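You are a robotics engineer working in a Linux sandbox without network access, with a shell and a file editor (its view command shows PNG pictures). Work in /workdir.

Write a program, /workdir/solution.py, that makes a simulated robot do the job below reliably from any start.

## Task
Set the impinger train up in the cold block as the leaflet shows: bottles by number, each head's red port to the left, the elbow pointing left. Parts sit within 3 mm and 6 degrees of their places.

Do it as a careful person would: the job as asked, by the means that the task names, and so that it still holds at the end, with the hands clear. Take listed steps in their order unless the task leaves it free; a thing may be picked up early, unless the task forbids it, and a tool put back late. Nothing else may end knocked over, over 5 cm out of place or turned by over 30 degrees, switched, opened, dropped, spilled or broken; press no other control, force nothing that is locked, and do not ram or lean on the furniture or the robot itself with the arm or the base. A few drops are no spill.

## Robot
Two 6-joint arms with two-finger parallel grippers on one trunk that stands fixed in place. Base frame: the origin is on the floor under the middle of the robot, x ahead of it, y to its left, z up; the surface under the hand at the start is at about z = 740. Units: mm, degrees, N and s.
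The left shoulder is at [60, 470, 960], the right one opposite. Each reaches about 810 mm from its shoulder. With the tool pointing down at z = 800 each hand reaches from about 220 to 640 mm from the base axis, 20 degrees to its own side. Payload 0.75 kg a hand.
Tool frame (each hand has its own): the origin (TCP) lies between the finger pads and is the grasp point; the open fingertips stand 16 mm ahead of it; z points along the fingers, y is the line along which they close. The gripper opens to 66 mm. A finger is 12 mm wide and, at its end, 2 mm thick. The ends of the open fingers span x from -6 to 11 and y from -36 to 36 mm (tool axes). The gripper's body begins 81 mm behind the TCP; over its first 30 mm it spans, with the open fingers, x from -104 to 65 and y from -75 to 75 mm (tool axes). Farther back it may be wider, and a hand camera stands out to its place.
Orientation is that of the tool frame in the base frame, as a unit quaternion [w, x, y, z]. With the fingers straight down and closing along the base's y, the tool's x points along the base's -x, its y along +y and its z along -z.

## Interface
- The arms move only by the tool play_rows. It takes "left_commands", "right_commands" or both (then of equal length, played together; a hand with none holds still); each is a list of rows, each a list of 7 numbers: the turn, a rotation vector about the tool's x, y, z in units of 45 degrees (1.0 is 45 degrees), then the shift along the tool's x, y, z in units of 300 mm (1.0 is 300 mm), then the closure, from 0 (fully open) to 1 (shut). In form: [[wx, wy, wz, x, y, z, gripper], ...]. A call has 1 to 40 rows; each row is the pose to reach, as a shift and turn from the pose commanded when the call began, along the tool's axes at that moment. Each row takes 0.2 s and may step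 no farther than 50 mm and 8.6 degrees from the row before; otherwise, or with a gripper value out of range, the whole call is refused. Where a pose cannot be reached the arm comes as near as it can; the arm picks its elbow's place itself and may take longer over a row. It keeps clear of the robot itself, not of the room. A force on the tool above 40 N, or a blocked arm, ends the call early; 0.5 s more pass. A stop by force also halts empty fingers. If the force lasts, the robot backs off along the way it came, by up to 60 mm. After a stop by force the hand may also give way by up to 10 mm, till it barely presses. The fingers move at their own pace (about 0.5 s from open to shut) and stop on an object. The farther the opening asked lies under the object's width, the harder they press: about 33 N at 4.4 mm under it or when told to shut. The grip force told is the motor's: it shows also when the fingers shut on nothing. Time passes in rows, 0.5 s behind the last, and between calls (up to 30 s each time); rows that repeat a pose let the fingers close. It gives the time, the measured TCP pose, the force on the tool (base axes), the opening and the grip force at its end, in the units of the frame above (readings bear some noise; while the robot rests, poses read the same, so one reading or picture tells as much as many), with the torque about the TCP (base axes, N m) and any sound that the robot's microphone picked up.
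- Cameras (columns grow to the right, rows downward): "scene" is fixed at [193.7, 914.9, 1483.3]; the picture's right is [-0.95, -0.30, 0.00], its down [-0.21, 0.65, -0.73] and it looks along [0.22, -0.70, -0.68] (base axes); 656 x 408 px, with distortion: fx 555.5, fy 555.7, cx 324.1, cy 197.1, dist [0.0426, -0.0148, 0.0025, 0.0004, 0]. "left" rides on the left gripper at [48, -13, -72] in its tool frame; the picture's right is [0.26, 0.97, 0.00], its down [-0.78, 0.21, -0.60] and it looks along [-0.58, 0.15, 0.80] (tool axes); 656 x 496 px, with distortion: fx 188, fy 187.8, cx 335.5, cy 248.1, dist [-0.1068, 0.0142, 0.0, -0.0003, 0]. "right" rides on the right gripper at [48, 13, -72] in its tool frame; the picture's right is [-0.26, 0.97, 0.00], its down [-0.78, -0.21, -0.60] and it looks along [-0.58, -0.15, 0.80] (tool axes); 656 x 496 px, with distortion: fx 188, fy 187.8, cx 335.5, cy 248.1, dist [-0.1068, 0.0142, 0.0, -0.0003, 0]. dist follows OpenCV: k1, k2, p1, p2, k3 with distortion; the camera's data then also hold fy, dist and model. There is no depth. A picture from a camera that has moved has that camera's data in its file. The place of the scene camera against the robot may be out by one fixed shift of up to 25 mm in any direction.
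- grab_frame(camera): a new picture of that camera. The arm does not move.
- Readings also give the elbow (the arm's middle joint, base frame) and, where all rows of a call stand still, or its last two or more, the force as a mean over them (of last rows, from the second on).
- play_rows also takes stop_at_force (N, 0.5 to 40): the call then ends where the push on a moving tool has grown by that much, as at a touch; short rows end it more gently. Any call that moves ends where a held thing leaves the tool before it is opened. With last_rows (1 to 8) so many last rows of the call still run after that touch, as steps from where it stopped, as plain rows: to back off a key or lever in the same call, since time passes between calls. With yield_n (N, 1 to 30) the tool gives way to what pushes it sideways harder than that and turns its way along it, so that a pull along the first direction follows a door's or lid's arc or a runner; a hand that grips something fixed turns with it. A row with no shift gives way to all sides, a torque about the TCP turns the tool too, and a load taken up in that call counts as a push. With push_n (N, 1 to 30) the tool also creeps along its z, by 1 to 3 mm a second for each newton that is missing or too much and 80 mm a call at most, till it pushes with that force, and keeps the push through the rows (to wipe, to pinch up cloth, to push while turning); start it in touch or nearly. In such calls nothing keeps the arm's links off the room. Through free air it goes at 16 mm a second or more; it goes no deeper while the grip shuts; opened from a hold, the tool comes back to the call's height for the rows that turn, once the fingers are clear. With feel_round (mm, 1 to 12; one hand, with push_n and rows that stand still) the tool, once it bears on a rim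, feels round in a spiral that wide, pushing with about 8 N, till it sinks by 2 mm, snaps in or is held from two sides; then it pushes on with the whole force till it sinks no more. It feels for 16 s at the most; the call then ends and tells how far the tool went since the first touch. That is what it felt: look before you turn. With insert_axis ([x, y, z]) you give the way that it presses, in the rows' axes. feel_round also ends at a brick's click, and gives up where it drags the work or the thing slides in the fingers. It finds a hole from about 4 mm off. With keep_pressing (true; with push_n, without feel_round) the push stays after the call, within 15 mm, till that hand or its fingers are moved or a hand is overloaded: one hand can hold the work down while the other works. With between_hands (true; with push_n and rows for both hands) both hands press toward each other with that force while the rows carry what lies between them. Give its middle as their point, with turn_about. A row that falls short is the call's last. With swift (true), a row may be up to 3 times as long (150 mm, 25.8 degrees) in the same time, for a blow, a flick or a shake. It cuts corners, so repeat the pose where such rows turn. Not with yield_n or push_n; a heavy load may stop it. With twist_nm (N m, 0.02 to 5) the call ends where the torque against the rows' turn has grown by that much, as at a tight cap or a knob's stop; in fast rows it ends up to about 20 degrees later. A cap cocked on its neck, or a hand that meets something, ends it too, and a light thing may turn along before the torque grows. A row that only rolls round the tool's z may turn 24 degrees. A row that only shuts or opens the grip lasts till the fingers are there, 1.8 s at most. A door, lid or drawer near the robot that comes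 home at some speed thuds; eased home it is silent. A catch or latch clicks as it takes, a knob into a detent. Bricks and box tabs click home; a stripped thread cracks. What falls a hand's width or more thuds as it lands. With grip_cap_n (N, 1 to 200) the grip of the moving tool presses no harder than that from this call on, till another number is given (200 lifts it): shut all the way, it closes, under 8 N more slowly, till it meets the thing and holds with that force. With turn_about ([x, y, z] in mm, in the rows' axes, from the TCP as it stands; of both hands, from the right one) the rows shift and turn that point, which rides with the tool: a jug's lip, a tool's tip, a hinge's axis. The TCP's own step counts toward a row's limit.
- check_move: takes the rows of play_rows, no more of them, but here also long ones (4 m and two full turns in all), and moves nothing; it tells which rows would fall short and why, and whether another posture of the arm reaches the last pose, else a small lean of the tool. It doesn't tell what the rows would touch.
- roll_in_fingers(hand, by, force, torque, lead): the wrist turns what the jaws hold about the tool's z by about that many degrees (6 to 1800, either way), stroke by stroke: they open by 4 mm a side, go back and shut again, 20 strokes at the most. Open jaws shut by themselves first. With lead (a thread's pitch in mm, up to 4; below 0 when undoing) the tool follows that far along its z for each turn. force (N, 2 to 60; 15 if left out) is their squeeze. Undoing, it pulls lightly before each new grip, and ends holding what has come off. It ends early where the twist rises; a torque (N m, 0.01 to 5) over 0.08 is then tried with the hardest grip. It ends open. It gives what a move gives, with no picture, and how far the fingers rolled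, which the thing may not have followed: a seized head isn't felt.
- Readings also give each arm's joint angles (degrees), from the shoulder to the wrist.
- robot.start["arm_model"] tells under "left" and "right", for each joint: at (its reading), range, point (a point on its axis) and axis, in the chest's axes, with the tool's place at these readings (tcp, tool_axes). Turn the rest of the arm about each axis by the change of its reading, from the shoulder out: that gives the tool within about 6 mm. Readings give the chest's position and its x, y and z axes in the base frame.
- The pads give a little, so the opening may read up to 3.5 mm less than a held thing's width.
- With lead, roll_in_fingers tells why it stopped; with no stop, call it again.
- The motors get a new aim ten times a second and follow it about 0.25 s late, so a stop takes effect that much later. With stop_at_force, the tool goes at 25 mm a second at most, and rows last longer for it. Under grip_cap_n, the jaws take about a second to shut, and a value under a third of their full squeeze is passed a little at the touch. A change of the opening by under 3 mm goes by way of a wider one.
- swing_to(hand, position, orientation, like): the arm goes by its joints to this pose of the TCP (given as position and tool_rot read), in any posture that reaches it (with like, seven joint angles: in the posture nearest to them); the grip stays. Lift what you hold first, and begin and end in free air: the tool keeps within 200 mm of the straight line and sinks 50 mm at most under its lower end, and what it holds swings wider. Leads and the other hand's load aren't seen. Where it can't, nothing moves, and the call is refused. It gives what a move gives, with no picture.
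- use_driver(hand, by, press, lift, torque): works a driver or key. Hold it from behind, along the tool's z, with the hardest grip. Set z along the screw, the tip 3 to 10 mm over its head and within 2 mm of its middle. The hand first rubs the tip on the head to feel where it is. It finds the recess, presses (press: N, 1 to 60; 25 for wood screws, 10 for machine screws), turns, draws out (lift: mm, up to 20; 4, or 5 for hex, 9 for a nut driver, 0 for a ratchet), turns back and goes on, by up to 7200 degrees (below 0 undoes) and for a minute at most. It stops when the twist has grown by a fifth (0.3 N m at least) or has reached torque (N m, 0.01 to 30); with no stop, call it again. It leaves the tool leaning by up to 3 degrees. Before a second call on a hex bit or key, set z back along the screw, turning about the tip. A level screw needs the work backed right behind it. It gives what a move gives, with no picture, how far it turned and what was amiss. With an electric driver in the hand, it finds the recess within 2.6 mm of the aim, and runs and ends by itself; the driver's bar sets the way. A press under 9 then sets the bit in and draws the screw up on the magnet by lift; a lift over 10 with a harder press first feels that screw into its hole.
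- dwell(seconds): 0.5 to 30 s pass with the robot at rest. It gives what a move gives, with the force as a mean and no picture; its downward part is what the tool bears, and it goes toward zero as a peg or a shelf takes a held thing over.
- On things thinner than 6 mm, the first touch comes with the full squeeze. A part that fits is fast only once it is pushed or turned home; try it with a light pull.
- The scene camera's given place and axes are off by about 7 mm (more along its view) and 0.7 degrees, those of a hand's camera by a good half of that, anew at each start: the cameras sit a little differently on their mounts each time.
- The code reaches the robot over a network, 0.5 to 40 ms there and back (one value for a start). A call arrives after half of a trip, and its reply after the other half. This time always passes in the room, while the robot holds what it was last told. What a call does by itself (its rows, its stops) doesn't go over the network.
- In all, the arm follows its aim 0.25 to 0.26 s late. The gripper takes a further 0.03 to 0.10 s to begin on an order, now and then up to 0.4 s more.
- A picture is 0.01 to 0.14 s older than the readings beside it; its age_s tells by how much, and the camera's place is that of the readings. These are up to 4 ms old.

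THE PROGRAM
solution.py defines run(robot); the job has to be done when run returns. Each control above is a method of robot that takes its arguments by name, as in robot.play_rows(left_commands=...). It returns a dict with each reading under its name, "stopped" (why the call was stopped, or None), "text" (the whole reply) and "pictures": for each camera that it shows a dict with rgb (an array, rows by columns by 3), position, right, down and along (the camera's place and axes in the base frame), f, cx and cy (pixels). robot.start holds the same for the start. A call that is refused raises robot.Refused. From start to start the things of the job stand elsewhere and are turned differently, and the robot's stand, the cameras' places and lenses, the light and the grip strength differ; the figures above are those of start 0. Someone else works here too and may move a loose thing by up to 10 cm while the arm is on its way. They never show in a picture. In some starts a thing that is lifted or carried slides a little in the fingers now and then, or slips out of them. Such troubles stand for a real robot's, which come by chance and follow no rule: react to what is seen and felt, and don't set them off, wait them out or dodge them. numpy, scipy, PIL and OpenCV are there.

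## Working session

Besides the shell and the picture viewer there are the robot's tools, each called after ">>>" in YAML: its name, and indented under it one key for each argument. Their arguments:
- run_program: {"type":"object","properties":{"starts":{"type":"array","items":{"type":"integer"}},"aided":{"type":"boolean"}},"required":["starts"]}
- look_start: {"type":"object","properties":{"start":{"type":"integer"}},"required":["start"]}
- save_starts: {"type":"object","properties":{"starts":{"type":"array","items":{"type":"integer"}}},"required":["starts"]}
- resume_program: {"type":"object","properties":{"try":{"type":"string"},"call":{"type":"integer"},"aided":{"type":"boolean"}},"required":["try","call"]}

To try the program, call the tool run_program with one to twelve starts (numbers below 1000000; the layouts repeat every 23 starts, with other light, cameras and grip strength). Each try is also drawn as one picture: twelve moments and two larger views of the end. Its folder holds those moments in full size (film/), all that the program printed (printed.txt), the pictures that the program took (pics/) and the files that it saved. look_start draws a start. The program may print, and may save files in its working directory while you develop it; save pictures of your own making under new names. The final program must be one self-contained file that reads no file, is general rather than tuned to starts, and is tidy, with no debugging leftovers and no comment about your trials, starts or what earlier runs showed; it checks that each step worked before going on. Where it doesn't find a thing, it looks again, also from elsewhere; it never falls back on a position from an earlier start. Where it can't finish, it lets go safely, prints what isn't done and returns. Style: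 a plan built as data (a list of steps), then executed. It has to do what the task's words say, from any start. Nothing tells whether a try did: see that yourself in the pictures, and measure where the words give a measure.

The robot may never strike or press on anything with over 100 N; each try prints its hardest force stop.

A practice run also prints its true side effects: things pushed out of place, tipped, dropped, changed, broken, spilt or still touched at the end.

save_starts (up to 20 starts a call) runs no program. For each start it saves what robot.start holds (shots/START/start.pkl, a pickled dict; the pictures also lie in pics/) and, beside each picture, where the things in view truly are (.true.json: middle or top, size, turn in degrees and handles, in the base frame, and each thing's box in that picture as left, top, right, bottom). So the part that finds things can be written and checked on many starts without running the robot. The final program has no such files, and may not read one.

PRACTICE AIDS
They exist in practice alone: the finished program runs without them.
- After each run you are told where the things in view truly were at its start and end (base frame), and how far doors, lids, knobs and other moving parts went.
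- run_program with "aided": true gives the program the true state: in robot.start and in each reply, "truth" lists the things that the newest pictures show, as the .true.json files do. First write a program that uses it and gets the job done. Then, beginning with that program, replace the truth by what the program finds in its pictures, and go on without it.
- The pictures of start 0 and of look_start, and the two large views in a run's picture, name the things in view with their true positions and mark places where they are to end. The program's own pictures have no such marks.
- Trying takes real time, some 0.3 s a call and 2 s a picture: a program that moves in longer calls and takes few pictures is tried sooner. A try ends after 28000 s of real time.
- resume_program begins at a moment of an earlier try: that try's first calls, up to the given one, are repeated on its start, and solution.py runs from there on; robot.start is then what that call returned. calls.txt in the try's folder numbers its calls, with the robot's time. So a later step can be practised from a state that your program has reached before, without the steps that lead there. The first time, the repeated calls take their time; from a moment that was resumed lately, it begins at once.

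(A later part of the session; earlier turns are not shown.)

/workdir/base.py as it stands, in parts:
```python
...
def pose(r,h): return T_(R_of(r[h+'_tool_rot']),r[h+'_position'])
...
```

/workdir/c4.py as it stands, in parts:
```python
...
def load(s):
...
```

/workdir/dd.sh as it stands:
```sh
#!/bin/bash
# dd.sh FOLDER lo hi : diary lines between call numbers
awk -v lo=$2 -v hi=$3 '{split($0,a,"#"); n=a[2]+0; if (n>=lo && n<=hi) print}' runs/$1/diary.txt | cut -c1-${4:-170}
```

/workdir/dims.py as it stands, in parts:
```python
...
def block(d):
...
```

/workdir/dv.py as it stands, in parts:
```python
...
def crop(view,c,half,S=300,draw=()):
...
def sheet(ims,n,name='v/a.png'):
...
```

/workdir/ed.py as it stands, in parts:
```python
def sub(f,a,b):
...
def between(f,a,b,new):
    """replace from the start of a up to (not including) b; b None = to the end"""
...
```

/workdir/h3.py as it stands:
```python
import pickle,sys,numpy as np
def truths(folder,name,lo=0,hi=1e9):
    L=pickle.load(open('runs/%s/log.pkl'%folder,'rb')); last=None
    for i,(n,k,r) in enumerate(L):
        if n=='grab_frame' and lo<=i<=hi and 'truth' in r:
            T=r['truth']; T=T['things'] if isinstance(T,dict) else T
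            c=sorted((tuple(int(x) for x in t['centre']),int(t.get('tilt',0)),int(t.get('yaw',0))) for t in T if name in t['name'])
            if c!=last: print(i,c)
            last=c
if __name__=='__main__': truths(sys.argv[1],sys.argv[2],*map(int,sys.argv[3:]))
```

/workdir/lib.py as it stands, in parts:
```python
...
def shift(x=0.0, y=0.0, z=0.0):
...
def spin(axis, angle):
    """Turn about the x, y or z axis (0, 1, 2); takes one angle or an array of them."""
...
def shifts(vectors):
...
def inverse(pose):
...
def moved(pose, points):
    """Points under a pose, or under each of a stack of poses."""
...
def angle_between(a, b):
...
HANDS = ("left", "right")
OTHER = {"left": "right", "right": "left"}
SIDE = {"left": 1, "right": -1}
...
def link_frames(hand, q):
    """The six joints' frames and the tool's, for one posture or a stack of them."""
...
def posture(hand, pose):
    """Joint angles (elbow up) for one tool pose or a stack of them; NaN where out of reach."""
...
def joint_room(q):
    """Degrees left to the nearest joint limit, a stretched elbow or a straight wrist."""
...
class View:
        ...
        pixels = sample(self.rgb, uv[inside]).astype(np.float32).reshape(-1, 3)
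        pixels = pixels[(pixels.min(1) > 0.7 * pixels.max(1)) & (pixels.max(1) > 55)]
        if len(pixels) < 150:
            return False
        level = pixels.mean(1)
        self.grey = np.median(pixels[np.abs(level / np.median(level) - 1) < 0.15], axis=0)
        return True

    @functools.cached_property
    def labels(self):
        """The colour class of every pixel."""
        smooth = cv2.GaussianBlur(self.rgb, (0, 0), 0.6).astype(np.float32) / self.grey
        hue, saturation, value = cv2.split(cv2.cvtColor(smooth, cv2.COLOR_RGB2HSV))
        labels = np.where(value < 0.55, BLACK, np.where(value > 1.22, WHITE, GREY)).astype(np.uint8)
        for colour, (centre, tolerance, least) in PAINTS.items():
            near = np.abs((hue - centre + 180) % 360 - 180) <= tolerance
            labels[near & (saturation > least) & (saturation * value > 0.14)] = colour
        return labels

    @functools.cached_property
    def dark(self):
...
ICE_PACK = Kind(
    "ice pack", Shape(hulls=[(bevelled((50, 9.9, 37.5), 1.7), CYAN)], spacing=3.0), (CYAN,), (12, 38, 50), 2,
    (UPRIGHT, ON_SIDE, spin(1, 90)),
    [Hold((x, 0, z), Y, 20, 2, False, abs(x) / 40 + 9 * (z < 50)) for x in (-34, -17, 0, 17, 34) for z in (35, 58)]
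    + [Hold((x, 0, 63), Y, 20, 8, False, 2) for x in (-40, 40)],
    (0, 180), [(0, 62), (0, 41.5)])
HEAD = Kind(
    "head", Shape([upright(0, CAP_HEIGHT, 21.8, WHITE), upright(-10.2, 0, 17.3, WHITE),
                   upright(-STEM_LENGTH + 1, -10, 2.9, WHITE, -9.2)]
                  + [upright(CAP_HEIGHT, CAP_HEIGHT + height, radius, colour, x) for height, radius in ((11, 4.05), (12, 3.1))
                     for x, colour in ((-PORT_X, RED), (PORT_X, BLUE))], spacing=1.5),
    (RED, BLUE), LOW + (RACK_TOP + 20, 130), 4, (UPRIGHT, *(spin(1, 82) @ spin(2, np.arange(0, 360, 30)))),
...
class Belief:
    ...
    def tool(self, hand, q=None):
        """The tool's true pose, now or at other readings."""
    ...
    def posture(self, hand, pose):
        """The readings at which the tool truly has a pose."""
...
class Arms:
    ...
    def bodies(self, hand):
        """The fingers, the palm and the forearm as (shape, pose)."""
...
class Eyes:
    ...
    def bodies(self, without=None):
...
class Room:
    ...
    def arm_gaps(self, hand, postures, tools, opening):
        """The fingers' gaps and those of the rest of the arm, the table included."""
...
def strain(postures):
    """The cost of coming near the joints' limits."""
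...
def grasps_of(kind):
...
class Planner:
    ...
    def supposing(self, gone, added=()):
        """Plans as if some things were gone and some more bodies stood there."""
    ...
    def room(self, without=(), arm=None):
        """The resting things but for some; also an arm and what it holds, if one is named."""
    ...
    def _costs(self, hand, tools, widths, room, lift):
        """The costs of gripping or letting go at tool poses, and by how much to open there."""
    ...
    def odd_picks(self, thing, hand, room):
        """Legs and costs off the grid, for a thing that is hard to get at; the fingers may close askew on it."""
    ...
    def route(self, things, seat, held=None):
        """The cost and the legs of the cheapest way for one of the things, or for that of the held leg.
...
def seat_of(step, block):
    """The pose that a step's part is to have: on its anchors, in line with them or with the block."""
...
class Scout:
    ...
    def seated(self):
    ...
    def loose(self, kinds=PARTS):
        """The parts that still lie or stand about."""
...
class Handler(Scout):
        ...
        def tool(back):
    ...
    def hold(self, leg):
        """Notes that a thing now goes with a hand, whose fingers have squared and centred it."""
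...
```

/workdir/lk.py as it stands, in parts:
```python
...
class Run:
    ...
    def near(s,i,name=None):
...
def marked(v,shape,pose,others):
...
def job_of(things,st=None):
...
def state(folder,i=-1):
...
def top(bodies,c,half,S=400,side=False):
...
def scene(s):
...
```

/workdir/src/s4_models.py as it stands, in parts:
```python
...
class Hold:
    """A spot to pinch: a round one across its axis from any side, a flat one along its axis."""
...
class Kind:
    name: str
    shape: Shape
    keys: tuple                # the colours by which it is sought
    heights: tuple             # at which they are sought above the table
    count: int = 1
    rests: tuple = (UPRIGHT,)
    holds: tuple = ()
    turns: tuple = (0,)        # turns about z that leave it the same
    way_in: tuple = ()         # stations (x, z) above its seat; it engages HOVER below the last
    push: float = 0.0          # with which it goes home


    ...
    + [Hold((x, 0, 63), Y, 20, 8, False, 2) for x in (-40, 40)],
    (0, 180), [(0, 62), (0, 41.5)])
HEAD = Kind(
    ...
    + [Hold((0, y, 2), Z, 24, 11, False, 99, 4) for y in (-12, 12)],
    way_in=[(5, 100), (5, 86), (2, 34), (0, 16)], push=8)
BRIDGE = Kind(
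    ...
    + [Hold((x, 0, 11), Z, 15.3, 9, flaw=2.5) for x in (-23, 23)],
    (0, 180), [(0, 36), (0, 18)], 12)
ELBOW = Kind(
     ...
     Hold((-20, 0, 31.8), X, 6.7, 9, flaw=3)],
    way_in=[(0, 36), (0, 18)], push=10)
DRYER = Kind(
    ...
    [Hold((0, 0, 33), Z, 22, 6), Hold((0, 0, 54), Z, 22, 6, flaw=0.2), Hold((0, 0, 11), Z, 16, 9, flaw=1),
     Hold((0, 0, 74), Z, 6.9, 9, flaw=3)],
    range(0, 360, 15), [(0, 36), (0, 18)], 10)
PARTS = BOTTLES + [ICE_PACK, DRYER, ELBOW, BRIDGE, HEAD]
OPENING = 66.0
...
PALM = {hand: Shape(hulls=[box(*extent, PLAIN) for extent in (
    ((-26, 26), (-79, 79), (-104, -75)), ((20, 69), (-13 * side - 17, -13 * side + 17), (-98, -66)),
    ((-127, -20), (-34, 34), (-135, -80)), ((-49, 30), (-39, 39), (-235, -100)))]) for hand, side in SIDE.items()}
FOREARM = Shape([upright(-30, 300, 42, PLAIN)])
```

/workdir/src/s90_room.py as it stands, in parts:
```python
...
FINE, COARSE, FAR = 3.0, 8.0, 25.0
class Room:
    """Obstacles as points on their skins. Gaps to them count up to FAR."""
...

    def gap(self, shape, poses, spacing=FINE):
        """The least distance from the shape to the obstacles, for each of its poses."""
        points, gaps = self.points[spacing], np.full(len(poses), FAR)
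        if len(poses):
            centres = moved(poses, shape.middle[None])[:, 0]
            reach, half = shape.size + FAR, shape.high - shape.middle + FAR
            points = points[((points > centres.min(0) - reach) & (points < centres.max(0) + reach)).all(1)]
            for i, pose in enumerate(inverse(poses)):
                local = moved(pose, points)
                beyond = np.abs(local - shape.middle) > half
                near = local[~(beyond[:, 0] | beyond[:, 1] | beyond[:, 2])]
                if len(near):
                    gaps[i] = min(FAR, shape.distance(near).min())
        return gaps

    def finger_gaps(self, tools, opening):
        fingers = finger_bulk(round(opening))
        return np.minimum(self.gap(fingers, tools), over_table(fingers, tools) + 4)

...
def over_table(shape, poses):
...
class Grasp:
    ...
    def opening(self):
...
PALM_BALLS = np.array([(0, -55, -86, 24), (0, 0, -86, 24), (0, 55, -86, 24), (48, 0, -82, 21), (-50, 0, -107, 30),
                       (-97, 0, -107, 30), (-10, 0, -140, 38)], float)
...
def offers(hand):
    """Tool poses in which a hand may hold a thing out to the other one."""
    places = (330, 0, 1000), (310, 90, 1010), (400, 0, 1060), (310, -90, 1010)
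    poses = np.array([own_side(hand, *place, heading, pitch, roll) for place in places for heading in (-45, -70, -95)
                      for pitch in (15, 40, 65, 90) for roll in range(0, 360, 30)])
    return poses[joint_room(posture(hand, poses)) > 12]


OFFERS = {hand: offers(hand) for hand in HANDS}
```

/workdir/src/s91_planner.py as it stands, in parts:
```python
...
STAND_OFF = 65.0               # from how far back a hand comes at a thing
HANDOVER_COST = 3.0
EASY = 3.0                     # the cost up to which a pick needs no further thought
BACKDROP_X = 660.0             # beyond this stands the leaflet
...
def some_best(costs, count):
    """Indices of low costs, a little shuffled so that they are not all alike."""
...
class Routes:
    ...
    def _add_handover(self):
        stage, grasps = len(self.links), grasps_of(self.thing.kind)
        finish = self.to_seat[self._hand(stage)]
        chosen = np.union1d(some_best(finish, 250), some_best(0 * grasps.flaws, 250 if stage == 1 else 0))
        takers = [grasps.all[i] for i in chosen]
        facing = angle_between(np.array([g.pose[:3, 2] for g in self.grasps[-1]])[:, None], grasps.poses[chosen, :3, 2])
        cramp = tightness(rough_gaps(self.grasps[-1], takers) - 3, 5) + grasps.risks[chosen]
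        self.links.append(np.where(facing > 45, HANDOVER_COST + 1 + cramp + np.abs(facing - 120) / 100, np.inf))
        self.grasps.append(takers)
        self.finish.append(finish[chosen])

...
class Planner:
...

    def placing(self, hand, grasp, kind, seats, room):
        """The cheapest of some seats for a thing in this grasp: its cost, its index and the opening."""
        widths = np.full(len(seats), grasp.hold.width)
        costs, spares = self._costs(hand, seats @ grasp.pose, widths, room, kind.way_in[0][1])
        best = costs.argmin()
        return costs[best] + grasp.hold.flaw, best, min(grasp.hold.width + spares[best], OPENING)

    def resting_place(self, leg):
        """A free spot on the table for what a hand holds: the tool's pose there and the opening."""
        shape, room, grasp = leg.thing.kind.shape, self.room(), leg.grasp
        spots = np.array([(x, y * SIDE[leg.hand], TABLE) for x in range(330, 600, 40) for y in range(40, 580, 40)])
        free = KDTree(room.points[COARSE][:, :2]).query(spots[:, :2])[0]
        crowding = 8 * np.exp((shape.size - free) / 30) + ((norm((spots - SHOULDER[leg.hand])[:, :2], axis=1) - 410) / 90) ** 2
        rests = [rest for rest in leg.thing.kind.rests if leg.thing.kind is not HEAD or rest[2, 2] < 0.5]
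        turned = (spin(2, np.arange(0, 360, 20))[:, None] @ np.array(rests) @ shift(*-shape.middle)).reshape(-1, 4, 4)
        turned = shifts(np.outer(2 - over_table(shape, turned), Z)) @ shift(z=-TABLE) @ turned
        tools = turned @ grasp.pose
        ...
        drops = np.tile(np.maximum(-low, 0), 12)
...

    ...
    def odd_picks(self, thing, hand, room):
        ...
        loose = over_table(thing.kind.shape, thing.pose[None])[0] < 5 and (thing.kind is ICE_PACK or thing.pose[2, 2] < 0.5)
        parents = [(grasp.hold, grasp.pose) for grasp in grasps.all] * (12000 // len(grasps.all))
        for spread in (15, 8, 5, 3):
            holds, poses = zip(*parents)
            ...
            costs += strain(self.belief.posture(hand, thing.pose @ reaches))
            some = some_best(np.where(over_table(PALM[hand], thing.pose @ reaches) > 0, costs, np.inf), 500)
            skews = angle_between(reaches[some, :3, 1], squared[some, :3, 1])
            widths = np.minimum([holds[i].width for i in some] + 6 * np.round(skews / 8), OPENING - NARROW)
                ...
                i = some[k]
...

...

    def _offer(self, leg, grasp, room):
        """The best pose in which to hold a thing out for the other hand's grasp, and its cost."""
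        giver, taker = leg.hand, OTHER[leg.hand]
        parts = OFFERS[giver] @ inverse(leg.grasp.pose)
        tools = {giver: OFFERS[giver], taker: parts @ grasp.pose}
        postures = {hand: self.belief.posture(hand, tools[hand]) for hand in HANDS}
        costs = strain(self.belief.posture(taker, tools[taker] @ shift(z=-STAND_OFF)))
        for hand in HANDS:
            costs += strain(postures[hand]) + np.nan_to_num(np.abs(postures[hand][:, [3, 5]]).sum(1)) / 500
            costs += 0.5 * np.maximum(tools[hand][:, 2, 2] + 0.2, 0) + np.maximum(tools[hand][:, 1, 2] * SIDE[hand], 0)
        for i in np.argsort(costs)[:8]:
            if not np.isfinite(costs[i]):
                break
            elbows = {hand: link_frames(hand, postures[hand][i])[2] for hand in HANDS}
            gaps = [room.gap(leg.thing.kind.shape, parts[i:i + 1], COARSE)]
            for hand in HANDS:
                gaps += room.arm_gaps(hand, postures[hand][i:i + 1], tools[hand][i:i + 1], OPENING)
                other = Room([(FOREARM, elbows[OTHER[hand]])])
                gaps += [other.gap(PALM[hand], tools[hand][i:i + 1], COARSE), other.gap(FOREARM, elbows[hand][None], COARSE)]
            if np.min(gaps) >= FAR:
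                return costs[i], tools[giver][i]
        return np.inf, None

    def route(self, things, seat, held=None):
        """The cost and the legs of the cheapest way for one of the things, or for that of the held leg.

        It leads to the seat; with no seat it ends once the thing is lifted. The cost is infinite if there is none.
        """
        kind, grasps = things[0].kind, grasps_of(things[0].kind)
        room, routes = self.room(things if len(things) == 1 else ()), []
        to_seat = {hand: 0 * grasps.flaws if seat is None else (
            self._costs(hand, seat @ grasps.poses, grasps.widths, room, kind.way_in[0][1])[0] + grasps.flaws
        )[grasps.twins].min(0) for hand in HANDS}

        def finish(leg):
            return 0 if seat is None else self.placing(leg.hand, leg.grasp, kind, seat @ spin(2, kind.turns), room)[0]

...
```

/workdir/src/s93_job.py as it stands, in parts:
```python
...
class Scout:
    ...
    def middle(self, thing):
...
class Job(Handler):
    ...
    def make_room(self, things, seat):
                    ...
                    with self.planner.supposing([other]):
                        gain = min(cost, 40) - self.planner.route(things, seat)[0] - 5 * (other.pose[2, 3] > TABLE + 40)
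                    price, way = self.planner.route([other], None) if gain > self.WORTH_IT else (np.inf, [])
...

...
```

```bash
cd /workdir && export OMP_NUM_THREADS=1 && cat > u2.py <<'E'
from lk import *
def breakdown(J,leg):
    P=J.planner; h=leg.thing; tool=h.pose@leg.reach; hand=leg.hand; q=J.belief.posture(hand,tool); room=P.room([h])
    g=room.arm_gaps(hand,q[None],tool[None],leg.grasp.opening)
    print(hand,leg.grasp.hold.point,'open %.0f'%leg.grasp.opening,'q',q.round(),'strain %.1f'%strain(q),'back %.1f'%strain(J.belief.posture(hand,tool@shift(z=-65))),'up %.1f'%strain(J.belief.posture(hand,shift(z=55)@tool)),'gaps',np.ravel(g).round(1),'skew %.0f'%angle_between(leg.reach[:3,1],leg.grasp.pose[:3,1]),'z',tool[:3,2],'y',tool[:3,1],'x',tool[:3,0])
if __name__=='__main__':
  S=pickle.load(open('runs/019_start1/states.pkl','rb'))
  J=job_of(S[-1]['things'],S[-1]); h=J.loose([HEAD])[0]; P=J.planner
  with P.supposing([J.seated()[1]]):
    c,legs=P.route([h],None); breakdown(J,legs[0])
    for l,c in P.odd_picks(h,'left',P.room([h]))[:8]: print('%.1f'%c,end=' '); breakdown(J,l)
  print(J.belief.errors['left'][:6],S[0]['errors']['left'][:6])
  J0=job_of(S[0]['things'],S[0]); print(h.pose); print(max(J0.loose([HEAD]),key=lambda x:x.pose[0,3]).pose)
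E
python u2.py; python h3.py 019_start1 "impinger head" 0 40 | tail -2; cat shots/1/pics/*scene*.true.json | python -c "
import json,sys
T=json.load(sys.stdin); T=T['things'] if isinstance(T,dict) else T
for t in T:
    if 'head' in t['name'] or 'rack' in t['name']: print({k:v for k,v in t.items() if k!='box'})"
```

```text
left (0, 12, 2) open 38 q [ 35.  69.  41.  35.  24. -55.] strain 2.7 back 0.5 up 1.1 gaps [11.   0.5] skew 2 z [ 0.47 -0.62 -0.63] y [0.85 0.52 0.12] x [-0.25  0.59 -0.77]
14.5 left (0, 12, 2) open 44 q [ 34.  69.  43.  43.  23. -75.] strain 2.6 back 0.5 up 1.0 gaps [6.9 4.5] skew 10 z [ 0.47 -0.65 -0.6 ] y [0.88 0.39 0.27] x [-0.06  0.65 -0.75]
14.8 left (0, 12, 2) open 44 q [ 36.  69.  40.  23.  23. -51.] strain 2.6 back 1.0 up 1.1 gaps [8.9 2.6] skew 6 z [ 0.51 -0.57 -0.65] y [0.84 0.48 0.24] x [-0.17  0.67 -0.72]
14.9 left (0, 12, 2) open 44 q [ 35.  68.  43.  39.  22. -71.] strain 2.5 back 0.8 up 1.0 gaps [7.4 3.2] skew 10 z [ 0.48 -0.63 -0.61] y [0.87 0.4  0.28] x [-0.07  0.67 -0.74]
15.0 left (0, 12, 2) open 44 q [ 36.  69.  40.  21.  23. -49.] strain 2.6 back 1.0 up 1.1 gaps [7.  2.2] skew 7 z [ 0.51 -0.55 -0.66] y [0.84 0.48 0.25] x [-0.18  0.68 -0.71]
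15.0 left (0, 12, 2) open 38 q [ 35.  69.  41.  35.  24. -55.] strain 2.7 back 0.5 up 1.1 gaps [11.   0.5] skew 2 z [ 0.47 -0.62 -0.63] y [0.85 0.52 0.12] x [-0.25  0.59 -0.77]
15.2 left (0, 12, 2) open 44 q [ 35.  68.  44.  40.  20. -67.] strain 2.4 back 1.0 up 0.9 gaps [7.6 0.8] skew 5 z [ 0.5  -0.63 -0.6 ] y [0.86 0.47 0.22] x [-0.14  0.62 -0.77]
15.2 left (0, 12, 2) open 38 q [ 36.  68.  42.  31.  21. -55.] strain 2.4 back 1.1 up 0.9 gaps [9.  0.3] skew 4 z [ 0.5  -0.6  -0.63] y [0.84 0.51 0.19] x [-0.2   0.62 -0.75]
15.2 left (0, 12, 2) open 44 q [ 37.  68.  42.  20.  21. -45.] strain 2.4 back 1.4 up 1.0 gaps [8.7 1.3] skew 6 z [ 0.53 -0.55 -0.65] y [0.83 0.52 0.23] x [-0.21  0.65 -0.73]
[-0.43  0.02  0.11  0.85  0.91  1.6 ] [-0.52 -0.03  0.03  0.81  1.    1.59]
[[ -0.51  -0.04   0.86 639.02]
 [  0.85  -0.2    0.49  14.45]
 [  0.16   0.98   0.13 762.51]
 [  0.     0.     0.     1.  ]]
[[ -0.5   -0.01   0.86 640.21]
 [  0.85  -0.21   0.49  15.63]
 [  0.18   0.98   0.11 761.9 ]
 [  0.     0.     0.     1.  ]]
4 [((341, -5, 756), 79, 122), ((436, -60, 804), 0, -90), ((510, -60, 804), 0, -90), ((618, 0, 758), 83, 120)]
{'name': 'impinger head', 'centre': [341.0, -5.0, 756.0], 'size': [44.0, 44.0, 109.0], 'yaw': 122.0, 'tilt': 79, 'foot_top_z': [720.0, 792.0]}
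{'name': 'impinger head', 'centre': [436.0, -60.0, 804.0], 'size': [44.0, 44.0, 109.0], 'yaw': -90.0, 'tilt': 0, 'foot_top_z': [750.0, 859.0]}
{'name': 'impinger head', 'centre': [510.0, -60.0, 804.0], 'size': [44.0, 44.0, 109.0], 'yaw': -90.0, 'tilt': 0, 'foot_top_z': [750.0, 859.0]}
{'name': 'impinger head', 'centre': [618.0, 0.0, 758.0], 'size': [44.0, 44.0, 109.0], 'yaw': 120.0, 'tilt': 83, 'foot_top_z': [725.0, 790.0]}
```

```bash
cd /workdir && python -c "
import pickle
s=pickle.load(open('shots/1/start.pkl','rb'))
m=s['arm_model']['left']
print(m.keys() if isinstance(m,dict) else type(m))
for j in m['joints']: print(j)
"; python - <<'E'
import pickle,glob,numpy as np
mx=[]
for f in glob.glob('/workdir/runs/*/log.pkl'):
    try: L=pickle.load(open(f,'rb'))
    except Exception as e: continue
    for x in L:
        r=x[2] if len(x)>2 and isinstance(x[2],dict) else {}
        for h in ('left','right'):
            if h+'_joint angles' in r: mx.append(r[h+'_joint angles'])
mx=np.array(mx); print(mx.min(0),mx.max(0))
E
```

```text
dict_keys(['at', 'range', 'point', 'axis', 'slides', 'tcp', 'tool_axes'])Traceback (most recent call last):
  File "<string>", line 6, in <module>
    for j in m['joints']: print(j)
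             ~^^^^^^^^^^
KeyError: 'joints'
Traceback (most recent call last):
  File "<stdin>", line 7, in <module>
KeyError: 2
```

```bash
cd /workdir && python -c "
import pickle
s=pickle.load(open('shots/1/start.pkl','rb'))
print(s['arm_model']['left']['range'])
"; python - <<'E'
import pickle,glob,numpy as np
mx=[]
for f in glob.glob('/workdir/runs/01[2-9]*/log.pkl'):
    L=pickle.load(open(f,'rb'))
    for x in L:
        r=x[2]
        for h in ('left','right'):
            if h+'_joint angles' in r: mx.append(r[h+'_joint angles'])
mx=np.array(mx); print(mx.min(0),mx.max(0))
E
```

```text
[[-175.0, 175.0], [-104.0, 70.0], [0.0, 0.0], [2.0, 178.0], [-175.0, 175.0], [-105.0, 126.0], [-175.0, 175.0]]
[ -52.1  -33.4    0.    19.8 -162.2   11.6 -159.9] [ 86.   68.    0.  159.3 137.9 114.4 169.9]
```

```bash
cd /workdir && export OMP_NUM_THREADS=1 && python h3.py 019_start3 "drying" 780 830; cat > u3.py <<'E'
from lk import *
r=Run('019_start3'); ims=[]
for i in (794,796):
    v,(k,p),o=r.near(i,'dry'); ims.append(crop(v,moved(p,np.array([0,0,60.])),50,330)); print(p[:3,3],v.tool[:3,3])
r=Run('019_start0')
for i in (302,305,313):
    v,(k,p),o=r.near(i,'head'); c=moved(p,np.array([0,0,0.])); ims.append(crop(v,c,60,330,marked(v,k.shape,p,o)))
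sheet(ims,5)
E
python u3.py; python h3.py 019_start0 "head" 300 325; python p1.py 9 2>&1 | head -8
```

```text
788 [((485, -261, 780), 0, 157)]
802 [((491, -305, 751), 89, -169)]
[ 481.23 -271.02  738.79] [ 467.33 -239.14  876.18]
[ 481.2  -271.02  738.76] [ 475.59 -257.45  843.03]
300 [((357, 22, 756), 79, -106), ((377, 561, 756), 79, 169), ((497, 266, 822), 0, -98), ((507, 335, 822), 0, -98)]
313 [((357, 22, 756), 79, -106), ((373, 568, 795), 63, 159), ((497, 266, 822), 0, -98), ((507, 335, 822), 0, -98)]
317 [((357, 22, 756), 79, -106), ((366, 41, 975), 38, -171), ((497, 266, 822), 0, -98), ((507, 335, 822), 0, -98)]
319 [((357, 22, 756), 79, -106), ((366, 40, 975), 38, -171), ((497, 266, 822), 0, -98), ((507, 335, 822), 0, -98)]
322 [((357, 22, 756), 79, -106), ((482, 190, 920), 1, -114), ((497, 266, 822), 0, -98), ((507, 335, 822), 0, -98)]
325 [((357, 22, 756), 79, -106), ((485, 192, 908), 1, -101), ((497, 266, 822), 0, -98), ((507, 335, 822), 0, -98)]
9 25s ice :8.4[R h10 w34 p30>L h9 w34] ice pack:FAIL [574. 227. 741.] bott:7.3[L h2 w56 p60>R h0 w56] head:8.0[L h4 w20 p44>R h0 w58] elbo:11.7[R h0 w22 p32>L h2 w21]
```

View /workdir/v/a.png

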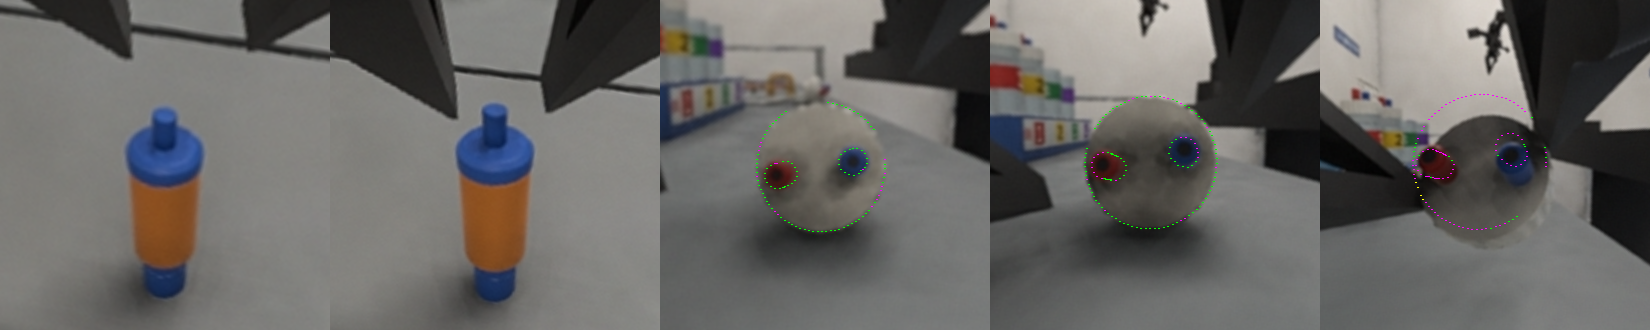

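```bash
cd /workdir && export OMP_NUM_THREADS=1 && cat p1.py; cat > u4.py <<'E'
from lk import *
J=scene(9); P=J.planner; print(J.block.pose)
seat=seat_of(J.plan[1],J.block); print(seat[:3,3]); G=grasps_of(ICE_PACK)
for hand in HANDS:
    tools=seat@G.poses; q=posture(hand,tools); r=joint_room(q)
    with P.supposing(J.loose()): c=P._costs(hand,tools,G.widths,P.room(),62)[0]
    for i in np.argsort(-r)[:10]:
        g=P.room(J.loose()).arm_gaps(hand,q[i:i+1],tools[i:i+1],34)
        print(hand,G.all[i].hold.point,'pitch %.0f'%angle_between(tools[i,:3,2],-Z),q[i].round(),'room %.0f'%r[i],'cost %.1f'%c[i],np.ravel(g).round(1))
sheet([top(J.eyes.bodies(),(520,50),400,560)],1)
E
python u4.py
```

```text
from lk import *
def desc(l,P):
    T=P@l.grasp.pose; return '%s h%d w%.0f%s'%(l.hand[0].upper(),[h is l.grasp.hold for h in (BOTTLES[0] if l.thing.kind in BOTTLES else l.thing.kind).holds].index(True),l.grasp.opening,' p%.0f%s'%(angle_between(T[:3,2],-Z),'' if l.reach is None or np.allclose(l.reach,l.grasp.pose) else ' sk%d'%angle_between(l.reach[:3,1],l.grasp.pose[:3,1])) if l.offer is None else '')
def offline(J,out):
    B,P=J.belief,J.planner
    def pick(leg): J.held=leg; out.append('(%s %s'%(leg.thing.kind.name,leg.thing.pose[:2,3].round())); B.hand_to(leg.thing,leg.hand); leg.thing.pose=inverse(leg.grasp.pose)
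    def down():
        T,o=P.resting_place(J.held); t=J.held.thing; t.holder=None; t.pose=T@t.pose; J.held=None; out.append('->%s h%.0f)'%(J.middle(t)[:2].round(),over_table(t.kind.shape,t.pose[None])[0]))
    J.pick_up,J.put_down=pick,down
    J.clear_the_way()
    for st in J.plan:
        free=J.loose([st.kind]); seat=seat_of(st,J.block); t=time.time()
        if not free: st.thing=Thing(st.kind,seat); B.add(st.thing,variances(1,1)); continue
        J.make_room(free,seat); cost,legs=P.route(free,seat)
        if legs:
            l=legs[0]; st.thing=l.thing
            if cost>6: out.append('%s:%.1f[%s%s]'%(st.kind.name[:4],cost,'>'.join(desc(x,l.thing.pose) for x in legs),' out%d'%len(l.way_out) if len(l.way_out)==3 else ''))
        else: st.thing=free[0]; out.append('%s:FAIL %s'%(st.kind.name,st.thing.pose[:3,3].round()))
        st.thing.pose=seat
if __name__=='__main__':
  for s in map(int,sys.argv[1:]):
    J=scene(s); out=[]; t0=time.time(); offline(J,out); print(s,'%.0fs'%(time.time()-t0),' '.join(out),flush=True)
[[  0.14   0.99   0.   567.6 ]
 [ -0.99   0.14  -0.   -57.21]
 [ -0.    -0.     1.   740.05]
 [  0.     0.     0.     1.  ]]
[ 610.91 -121.86  750.04]
left (-34, 0, 35) pitch 0 [46. nan nan nan nan nan] room -99 cost inf [-3.5 25. ]
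left (-34, 0, 35) pitch 15 [48. nan nan nan nan nan] room -99 cost inf [-3.5  7.1]
left (-34, 0, 35) pitch 30 [50. nan nan nan nan nan] room -99 cost inf [ -3.9 -16.4]
left (-34, 0, 35) pitch 165 [48. nan nan nan nan nan] room -99 cost inf [ -35.2 -197.3]
left (-34, 0, 35) pitch 180 [45. nan nan nan nan nan] room -99 cost inf [ -31. -192.]
left (-34, 0, 35) pitch 165 [43. nan nan nan nan nan] room -99 cost inf [ -34.2 -190.9]
left (-34, 0, 35) pitch 150 [41. nan nan nan nan nan] room -99 cost inf [ -31.7 -173.7]
left (-34, 0, 35) pitch 135 [38. nan nan nan nan nan] room -99 cost inf [ -23.8 -141.6]
left (-34, 0, 35) pitch 120 [36. nan nan nan nan nan] room -99 cost inf [-13.1 -96.8]
left (-34, 0, 35) pitch 105 [35. nan nan nan nan nan] room -99 cost inf [-12.4 -44.6]
right (40, 0, 63) pitch 45 [ 16.  70.  28.  46.  79. -90.] room -0 cost inf [14.7 -8.6]
right (40, 0, 63) pitch 45 [16. 70. 29. 46. 78. 89.] room -0 cost inf [ 15.  -27.2]
right (34, 0, 58) pitch 45 [17. 72. 26. 46. 78. 90.] room -2 cost inf [  7.5 -27. ]
right (34, 0, 58) pitch 45 [ 17.  72.  26.  46.  78. -89.] room -2 cost inf [  7.4 -15.9]
right (40, 0, 63) pitch 60 [  13.   73.   31.   62.   79. -100.] room -3 cost inf [  0.8 -15.1]
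right (40, 0, 63) pitch 60 [12. 74. 31. 62. 79. 80.] room -4 cost inf [ -2.9 -26.6]
right (17, 0, 58) pitch 45 [18. 75. 22. 45. 78. 93.] room -5 cost inf [  8.5 -26.9]
right (34, 0, 58) pitch 60 [ 14.  75.  29.  62.  78. -99.] room -5 cost inf [  3.4 -11.3]
right (17, 0, 58) pitch 45 [ 19.  75.  20.  45.  79. -86.] room -5 cost inf [ 8.2 -7.1]
right (34, 0, 35) pitch 45 [ 17.  75.  24.  46.  77. -90.] room -5 cost inf [-4.2 -6.8]
```

View /workdir/v/a.png

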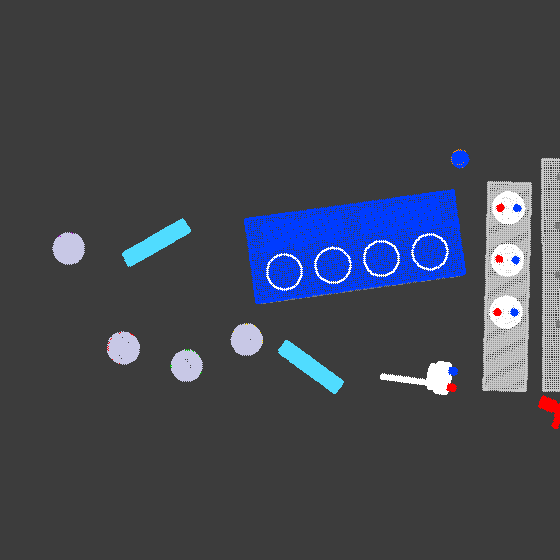

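```bash
cd /workdir && cp -r src src_ctx6
cat > e.py <<'E'
from ed import *
f='src/s4_models.py'
sub(f,"""    push: float = 0.0          # with which it goes home
""","""    drops: tuple = (0,)        # heights above its seat from which it may be left to slide home
""")
sub(f,"(0, 180), [(0, 62), (0, 41.5)])","(0, 180), [(0, 62), (0, 41.5)], (0, 23))")
sub(f,"way_in=[(5, 100), (5, 86), (2, 34), (0, 16)], push=8)","way_in=[(5, 100), (5, 86), (2, 34), (0, 16)])")
sub(f,"(0, 180), [(0, 36), (0, 18)], 12)","(0, 180), [(0, 36), (0, 18)])")
sub(f,"way_in=[(0, 36), (0, 18)], push=10)","way_in=[(0, 36), (0, 18)])")
sub(f,"range(0, 360, 15), [(0, 36), (0, 18)], 10)","range(0, 360, 15), [(0, 36), (0, 18)])")
sub(f,"Hold((0, 0, 74), Z, 6.9, 9, flaw=3)]","Hold((0, 0, 73), Z, 6.9, 7, flaw=3, risk=2.5)]")

f='src/s90_room.py'
sub(f,"""    def finger_gaps(self""",'''    def rough_palm_gaps(self, tools):
        """About how far the palm is from the obstacles at each tool pose."""
        distances = KDTree(self.points[COARSE]).query(moved(tools, PALM_BALLS[:, :3]), distance_upper_bound=60)[0]
        return (distances - PALM_BALLS[:, 3]).min(1)

    def finger_gaps(self''')
between(f,"    places = (330, 0, 1000)","    poses = np.array([own_side","""    places = [(x, y, z) for x, z in ((420, 900), (400, 1000)) for y in (-100, 0, 100)] + [(330, 0, 1000), (400, 0, 1070)]
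""")
f='src/s91_planner.py'
between(f,"    def placing(self","    def resting_place",'''    def placing(self, hand, grasp, kind, seat, room):
        """The cheapest way to let go of a thing in this grasp at its seat: its cost, drop, turn and opening."""
        drops, turns = np.array(list(itertools.product(kind.drops, kind.turns)), float).T
        tools = seat @ shifts(np.outer(drops, Z)) @ spin(2, turns) @ grasp.pose
        costs, spares = self._costs(hand, tools, np.full(len(tools), grasp.hold.width), room, kind.way_in[0][1])
        costs += drops * DROP_COST + grasp.hold.flaw
        best = costs.argmin()
        return costs[best], drops[best], turns[best], min(grasp.hold.width + spares[best], OPENING)

''')
sub(f,"HANDOVER_COST = 3.0\n","HANDOVER_COST, DROP_COST = 3.0, 0.12\n")
sub(f,"""        to_seat = {hand: 0 * grasps.flaws if seat is None else (
            self._costs(hand, seat @ grasps.poses, grasps.widths, room, kind.way_in[0][1])[0] + grasps.flaws
        )[grasps.twins].min(0) for hand in HANDS}
""","""        to_seat = {hand: 0 * grasps.flaws if seat is None else self._seat_costs(hand, kind, seat, room) for hand in HANDS}
""")
sub(f,"self.placing(leg.hand, leg.grasp, kind, seat @ spin(2, kind.turns), room)[0]","self.placing(leg.hand, leg.grasp, kind, seat, room)[0]")
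sub(f,"    def resting_place",'''    def _seat_costs(self, hand, kind, seat, room):
        """The same cost for every grasp on the grid."""
        grasps = grasps_of(kind)
        costs = [self._costs(hand, seat @ shift(z=drop) @ grasps.poses, grasps.widths, room, kind.way_in[0][1])[0]
                 + drop * DROP_COST for drop in kind.drops]
        return (np.min(costs, 0) + grasps.flaws)[grasps.twins].min(0)

    def resting_place''')
sub(f,"""        parents = [(grasp.hold, grasp.pose) for grasp in grasps.all] * (12000 // len(grasps.all))
""","""        kin = [list(group) for _, group in itertools.groupby(grasps.all, lambda grasp: grasp.hold)]
        parents = [(grasp.hold, grasp.pose) for group in kin for grasp in group * (20000 // len(kin) // len(group))]
""")
sub(f,"""            some = some_best(np.where(over_table(PALM[hand], thing.pose @ reaches) > 0, costs, np.inf), 500)
""","""            some = np.flatnonzero(np.isfinite(costs) & (over_table(PALM[hand], thing.pose @ reaches) > 0))
            some = some[room.rough_palm_gaps(thing.pose @ reaches[some]) > -4]
            some = some[some_best(costs[some], 500)]
""")
between(f,"    def _offer(self","    def route(self",'''    def _offer(self, leg, grasp, room):
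        """The best pose in which to hold a thing out for the other hand's grasp, and its cost.

        Low places, well in from the table's edge, are preferred.
        """
        giver, taker, shape = leg.hand, OTHER[leg.hand], leg.thing.kind.shape
        parts = OFFERS[giver] @ inverse(leg.grasp.pose)
        tools = {giver: OFFERS[giver], taker: parts @ grasp.pose}
        postures = {hand: self.belief.posture(hand, tools[hand]) for hand in HANDS}
        x, _, z = moved(parts, shape.middle[None])[:, 0].T
        costs = np.maximum(420 - x, 0) / 60 + np.maximum(z - 900, 0) / 150
        for hand in HANDS:
            costs += strain(postures[hand]) + np.nan_to_num(np.abs(postures[hand][:, [3, 5]]).sum(1)) / 500
            costs += 0.5 * strain(self.belief.posture(hand, tools[hand] @ shift(z=-STAND_OFF)))
            costs += 0.5 * np.maximum(tools[hand][:, 2, 2] + 0.2, 0) + np.maximum(tools[hand][:, 1, 2] * SIDE[hand], 0)
        some = np.flatnonzero(np.isfinite(costs))
        for hand, back in itertools.product(HANDS, (0, STAND_OFF)):
            poses = tools[hand][some] @ shift(z=-back)
            some = some[np.minimum(room.rough_palm_gaps(poses), over_table(PALM[hand], poses)) > FAR]
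        for i in some[np.argsort(costs[some])[:12]]:
            elbows = {hand: link_frames(hand, postures[hand][i])[2] for hand in HANDS}
            gaps = [room.gap(shape, parts[i:i + 1], COARSE)]
            for hand in HANDS:
                gaps += room.arm_gaps(hand, postures[hand][i:i + 1], tools[hand][i:i + 1], OPENING)
                other = Room([(FOREARM, elbows[OTHER[hand]])])
                gaps += [other.gap(PALM[hand], tools[hand][i:i + 1], COARSE), other.gap(FOREARM, elbows[hand][None], COARSE)]
            if np.min(gaps) >= FAR:
                return costs[i], tools[giver][i]
        return np.inf, None

''')
sub(f,"HANDOVER_COST + 1 + cramp","HANDOVER_COST + 1.5 + cramp")
f='src/s90_room.py'
sub(f,"""        distances = KDTree(self.points[COARSE]).query(moved""","""        distances = self.tree.query(moved""")
sub(f,"""    def gap(self, shape""","""    @functools.cached_property
    def tree(self):
        return KDTree(self.points[COARSE])

    def gap(self, shape""")
sub('src/s93_job.py',"gain = min(cost, 40)","gain = min(cost, 60)")
E
python e.py && cat ed.py && export OMP_NUM_THREADS=1 && python build.py && python u1.py && python p1.py 9 22 0 14
```

```text
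def sub(f,a,b):
    f='/workdir/'+f
    s=open(f).read(); assert s.count(a)==1,(f,a,s.count(a)); open(f,'w').write(s.replace(a,b))
def between(f,a,b,new):
    """replace from the start of a up to (not including) b; b None = to the end"""
    f='/workdir/'+f
    s=open(f).read(); assert s.count(a)==1,(f,a,s.count(a)); i=s.index(a); j=len(s) if b is None else s.index(b,i+1)
    open(f,'w').write(s[:i]+new+s[j:])
[[ -0.5   -0.01   0.86 640.21]
 [  0.85  -0.21   0.49  15.63]
 [  0.18   0.98   0.11 761.9 ]
 [  0.     0.     0.     1.  ]]
now all 15.7 left (0, 12, 2) pitch 53
now alone 16.3 left (0, 12, 2) pitch 52
later inf 
[(np.float64(0.5), array([ 0., 20., 55.])), (np.float64(0.7), array([ 0., 45., 55.])), (np.float64(0.7), array([-39.,  22.,  55.])), (np.float64(0.7), array([-22.,  39.,  55.])), (np.float64(0.7), array([-10.,  17.,  90.])), (np.float64(0.9), array([-17.,  10.,  97.]))]
left [] [(np.float64(14.3), (0, 12, 2)), (np.float64(14.5), (0, 12, 2)), (np.float64(14.5), (0, 12, 2))]
right [] []
[639.02  14.45 762.51]
inf  inf 
ice pack inf  | inf 
ice pack 17.4 left (0, 12, 2) pitch 55 | 24.9 left (0, 12, 2) pitch 55 > right (0, 0, 10) pitch 141
bottle 1 inf  | inf 
bottle 2 inf  | inf 
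bottle 3 inf  | inf 
bottle 4 inf  | inf 
head inf  | inf 
head inf  | inf 
head inf  | inf 
9 26s ice :8.6[R h10 w34 p30>L h9 w34] ice pack:FAIL [574. 227. 741.] bott:7.2[L h2 w56 p60>R h0 w56] head:8.2[L h4 w20 p44>R h0 w58] elbo:12.0[R h0 w22 p27>L h1 w24] dryi:7.7[R h3 w21 p31]
22 39s ice :6.7[L h11 w34 p45>R h1 w34] bott:8.4[L h0 w56 p45] head:7.0[L h2 w22 p39>R h0 w58] head:17.1[R h3 w28 p24 sk5>L h4 w20>R h0 w58] elbo:9.9[R h0 w29 p33>L h2 w21]
0 27s (head [580.  78.] ->[370. 560.] h2) head:7.6[R h2 w22 p35>L h0 w58] head:7.4[L h2 w22 p22>R h0 w58] brid:6.5[R h5 w29 p30>L h0 w26] brid:6.8[R h3 w26 p15>L h0 w26] brid:7.1[R h4 w26 p18>L h0 w26] elbo:9.6[R h0 w29 p31>L h2 w21]
14 31s (head [ 631. -192.] ->[ 450. -560.] h2) ice :12.9[R h10 w52 p51 sk21>L h11 w34>R h5 w34] bott:7.2[L h2 w56 p58>R h0 w56] head:7.5[R h0 w58 p55>L h0 w58] head:8.2[R h3 w22 p55] elbo:6.8[R h2 w21 p47] dryi:9.4[R h1 w36 p28 out3]
```

```bash
cd /workdir && export OMP_NUM_THREADS=1 && cat > u4.py <<'E'
from lk import *
J=scene(9); P=J.planner; hand='right'
seat=seat_of(J.plan[1],J.block); G=grasps_of(ICE_PACK)
for drop in (23,30):
  tools=seat@shift(z=drop)@G.poses; q=posture(hand,tools); r=joint_room(q)
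  c=P._costs(hand,tools,G.widths,P.room(),62)[0]
  for i in np.argsort(-r)[:6]:
    g=P.room().arm_gaps(hand,q[i:i+1],tools[i:i+1],34); g2=P.room(J.loose()).arm_gaps(hand,q[i:i+1],tools[i:i+1],34)
    print(drop,G.all[i].hold.point,'pitch %.0f'%angle_between(tools[i,:3,2],-Z),q[i].round(),'room %.0f'%r[i],'cost %.1f'%c[i],np.ravel(g).round(1),np.ravel(g2).round(1),'back',posture(hand,tools[i]@shift(z=-65))[1:3].round(),'up',posture(hand,shift(z=62)@tools[i])[1:3].round())
print(J.belief.errors['right'][:6])
E
python u4.py
```

```text
23 (40, 0, 63) pitch 45 [16. 68. 28. 45. 80. 91.] room 2 cost inf [ 25.  -19.4] [ 25. -15.] back [63. 29.] up [67. 18.]
23 (40, 0, 63) pitch 45 [ 16.  69.  27.  45.  80. -88.] room 1 cost inf [ 25.  -10.6] [25.  7.] back [63. 28.] up [70. 12.]
23 (34, 0, 58) pitch 45 [17. 70. 26. 45. 79. 91.] room -0 cost inf [ 25. -27.] [ 25.  -23.2] back [64. 30.] up [69. 18.]
23 (40, 0, 63) pitch 60 [ 13.  70.  32.  61.  80. -98.] room -0 cost inf [ 10.3 -15.7] [ 19.5 -10.3] back [66. 34.] up [65. 30.]
23 (34, 0, 58) pitch 45 [ 17.  70.  25.  45.  80. -88.] room -0 cost inf [24.9 -6.6] [24.9  0.4] back [64. 29.] up [nan nan]
23 (40, 0, 63) pitch 60 [12. 71. 32. 61. 80. 81.] room -1 cost inf [  8.9 -27.5] [ 15.9 -27.2] back [66. 34.] up [65. 31.]
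30 (40, 0, 63) pitch 45 [16. 68. 28. 45. 81. 91.] room 2 cost inf [ 25.  -14.4] [ 25. -11.] back [63. 28.] up [69. 14.]
30 (40, 0, 63) pitch 45 [ 16.  68.  27.  45.  81. -88.] room 2 cost inf [25.  -5.7] [25. 12.] back [63. 27.] up [nan nan]
30 (40, 0, 63) pitch 60 [ 13.  69.  32.  61.  80. -98.] room 1 cost inf [ 13.8 -14.2] [25.  -5.2] back [65. 34.] up [65. 30.]
30 (34, 0, 58) pitch 45 [17. 70. 26. 45. 80. 92.] room 0 cost inf [ 25.  -25.8] [ 25.  -18.2] back [64. 29.] up [70. 13.]
30 (34, 0, 58) pitch 45 [ 17.  70.  25.  45.  80. -87.] room 0 cost inf [25. -5.] [25.   5.3] back [64. 28.] up [nan nan]
30 (40, 0, 63) pitch 60 [12. 70. 32. 61. 80. 82.] room 0 cost inf [  9.8 -27.3] [ 21.7 -27.3] back [66. 34.] up [65. 31.]
[0. 0. 0. 0. 0. 0.]
```

```bash
cd /workdir && cat > e.py <<'E'
from ed import *
f='src/s4_models.py'
sub(f,"""    drops: tuple = (0,)        # heights above its seat from which it may be left to slide home
""","""    releases: tuple = ((0, 0),)    # heights above its seat, and leans, from which it may be left to slide home
""")
sub(f,"(0, 180), [(0, 62), (0, 41.5)], (0, 23))","(0, 180), [(0, 62), (0, 41.5)], ((0, 0), (23, 0), (23, 7), (23, -7)))")
f='src/s91_planner.py'
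between(f,"    def placing(self","    def resting_place",'''    def _release_costs(self, hand, kind, seat, release, poses, widths, room):
        """The costs of letting go of a thing at one of its releases, with the tool at poses in the seat's frame."""
        drop, lean = release
        tools = seat @ shift(z=drop) @ spin(0, lean) @ poses
        costs, spares = self._costs(hand, tools, widths, room, kind.way_in[0][1] - drop)
        return costs + drop / 9 + abs(lean) / 7, spares

    def placing(self, hand, grasp, kind, seat, room):
        """The cheapest way to let go of a thing in this grasp: its cost, the release, the turn and the opening."""
        poses, options = spin(2, kind.turns) @ grasp.pose, []
        for release in kind.releases:
            costs, spares = self._release_costs(hand, kind, seat, release, poses, np.full(len(poses), grasp.hold.width), room)
            i = costs.argmin()
            options.append((costs[i] + grasp.hold.flaw, release, kind.turns[i], min(grasp.hold.width + spares[i], OPENING)))
        return min(options)

    def _seat_costs(self, hand, kind, seat, room):
        """The same cost for every grasp on the grid."""
        grasps = grasps_of(kind)
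        costs = [self._release_costs(hand, kind, seat, release, grasps.poses, grasps.widths, room)[0] for release in kind.releases]
        return (np.min(costs, 0) + grasps.flaws)[grasps.twins].min(0)

''')
sub(f,"HANDOVER_COST, DROP_COST = 3.0, 0.12\n","HANDOVER_COST = 3.0\n")
E
python e.py && export OMP_NUM_THREADS=1 && python build.py && python p1.py 9 && cat > u4.py <<'E'
from lk import *
J=scene(9); P=J.planner; hand='right'
seat=seat_of(J.plan[1],J.block); G=grasps_of(ICE_PACK)
for rel in ICE_PACK.releases[2:3]:
  tools=seat@shift(z=rel[0])@spin(0,rel[1])@G.poses; q=posture(hand,tools); r=joint_room(q)
  c=P._release_costs(hand,ICE_PACK,seat,rel,G.poses,G.widths,P.room())[0]
  for i in np.argsort(-r)[:12]:
    g=P.room().arm_gaps(hand,q[i:i+1],tools[i:i+1],34); g2=P.room(J.loose()).arm_gaps(hand,q[i:i+1],tools[i:i+1],34)
    print(rel,G.all[i].hold.point,'pitch %.0f'%angle_between(tools[i,:3,2],-Z),q[i].round(),'room %.0f'%r[i],'cost %.1f'%c[i],np.ravel(g).round(1),np.ravel(g2).round(1))
E
python u4.py
```

```text
9 26s ice :6.8[L h5 w34 p45] bott:7.2[L h2 w56 p60>R h0 w56] head:8.2[L h4 w20 p44>R h0 w58] elbo:12.0[R h0 w22 p27>L h1 w24] dryi:7.7[R h3 w21 p31]
(23, 7) (40, 0, 63) pitch 31 [20. 57. 45. 30. 68. 91.] room 13 cost 6.8 [25.   3.5] [25.  16.7]
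(23, 7) (40, 0, 63) pitch 31 [ 21.  57.  44.  30.  68. -88.] room 13 cost 4.9 [25.   9.5] [25. 23.]
(23, 7) (40, 0, 63) pitch 45 [  16.   58.   48.   48.   68. -101.] room 12 cost inf [21.3 -4.8] [25.   4.9]
(23, 7) (40, 0, 63) pitch 45 [16. 58. 48. 48. 68. 78.] room 12 cost inf [ 20.  -19.9] [ 23.8 -13.6]
(23, 7) (34, 0, 58) pitch 31 [21. 59. 43. 30. 67. 92.] room 11 cost inf [21.2 -9.8] [21.2  3.8]
(23, 7) (34, 0, 58) pitch 31 [ 22.  59.  43.  30.  67. -87.] room 11 cost 4.9 [20.9 12. ] [20.9 15.3]
(23, 7) (40, 0, 63) pitch 17 [ 25.  59.  36.  13.  74. 104.] room 11 cost 4.9 [25. 25.] [25. 25.]
(23, 7) (34, 0, 58) pitch 45 [  17.   60.   47.   48.   67. -101.] room 10 cost inf [21.5 -7.3] [21.5 -0.5]
(23, 7) (34, 0, 58) pitch 45 [17. 60. 47. 48. 67. 79.] room 10 cost inf [ 20.  -26.9] [ 22.4 -23.8]
(23, 7) (17, 0, 58) pitch 31 [23. 60. 41. 30. 67. 94.] room 10 cost inf [ 23.  -15.3] [23.  3.]
(23, 7) (40, 0, 63) pitch 17 [ 26.  60.  34.  13.  75. -75.] room 10 cost 5.0 [25. 25.] [25. 25.]
(23, 7) (17, 0, 58) pitch 31 [ 23.  60.  40.  29.  68. -85.] room 10 cost 4.8 [22.2 17.9] [22.2 17.9]
```

```bash
cd /workdir && tail -32 runs/019_start4/diary.txt | cut -c1-150; export OMP_NUM_THREADS=1; python - <<'E'
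from lk import *
J,(things,seat,held)=state('019_start4'); t=things[0]; print(t.kind.name,t.pose,over_table(t.kind.shape,t.pose[None]))
E
```

```text
1246.9 #574 search ['head']
1269.2 #581 lacking ['head']
1298.1 #589 lacking ['head']
1329.8 #597 lacking ['head']
1349.5 #603 lacking ['head']
1378.5 #611 lacking ['head']
1404.1 #617 lacking ['head']
1436.7 #625 lacking ['head']
1452.0 #631 lacking []
1452.0 #631 route NONE
1452.0 #631 confirm head
1462.0 #633   look head:NO0.12/227(0.0,0.0)
1466.0 #635   look colk:0.98/125(0.7,0.1) head:NO0.30/225(0.0,0.0)
1470.6 #637   look head:?0.60/159(0.0,0.0)
1473.4 #639   look colk:?1.00/8(0.0,0.0) head:NO0.32/252(0.0,0.0)
1473.4 #639 TROUBLE in do found no way to bring the head to its place
1473.4 #639 ===== head onto bottle 4 cpu 223
1473.4 #639 route NONE
1473.4 #639 confirm head
1480.5 #641   look head:NO0.21/224(0.0,0.0)
1484.6 #643   look colk:0.96/141(1.1,0.1) head:NO0.30/223(0.0,0.0)
1488.0 #645   look head:NO0.39/162(0.0,0.0)
1490.8 #647   look head:NO0.29/251(0.0,0.0)
1490.8 #647 TROUBLE in do found no way to bring the head to its place
1490.8 #647 ===== head onto bottle 4 cpu 229
1490.8 #647 route NONE
1490.8 #647 confirm head
1497.9 #649   look head:NO0.19/227(0.0,0.0)
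1501.9 #651   look colk:0.98/127(0.9,0.1) head:NO0.29/222(0.0,0.0)
1506.5 #653   look head:NO0.15/179(0.0,0.0)
1509.3 #655   look colk:?1.00/6(0.0,0.0) head:NO0.30/255(0.0,0.0)
1509.3 #655 TROUBLE in do found no way to bring the head to its place
head [[ -0.82   0.39   0.42 741.72]
 [  0.28  -0.36   0.89 -87.47]
 [  0.5    0.85   0.18 762.01]
 [  0.     0.     0.     1.  ]] [-0.12]
```

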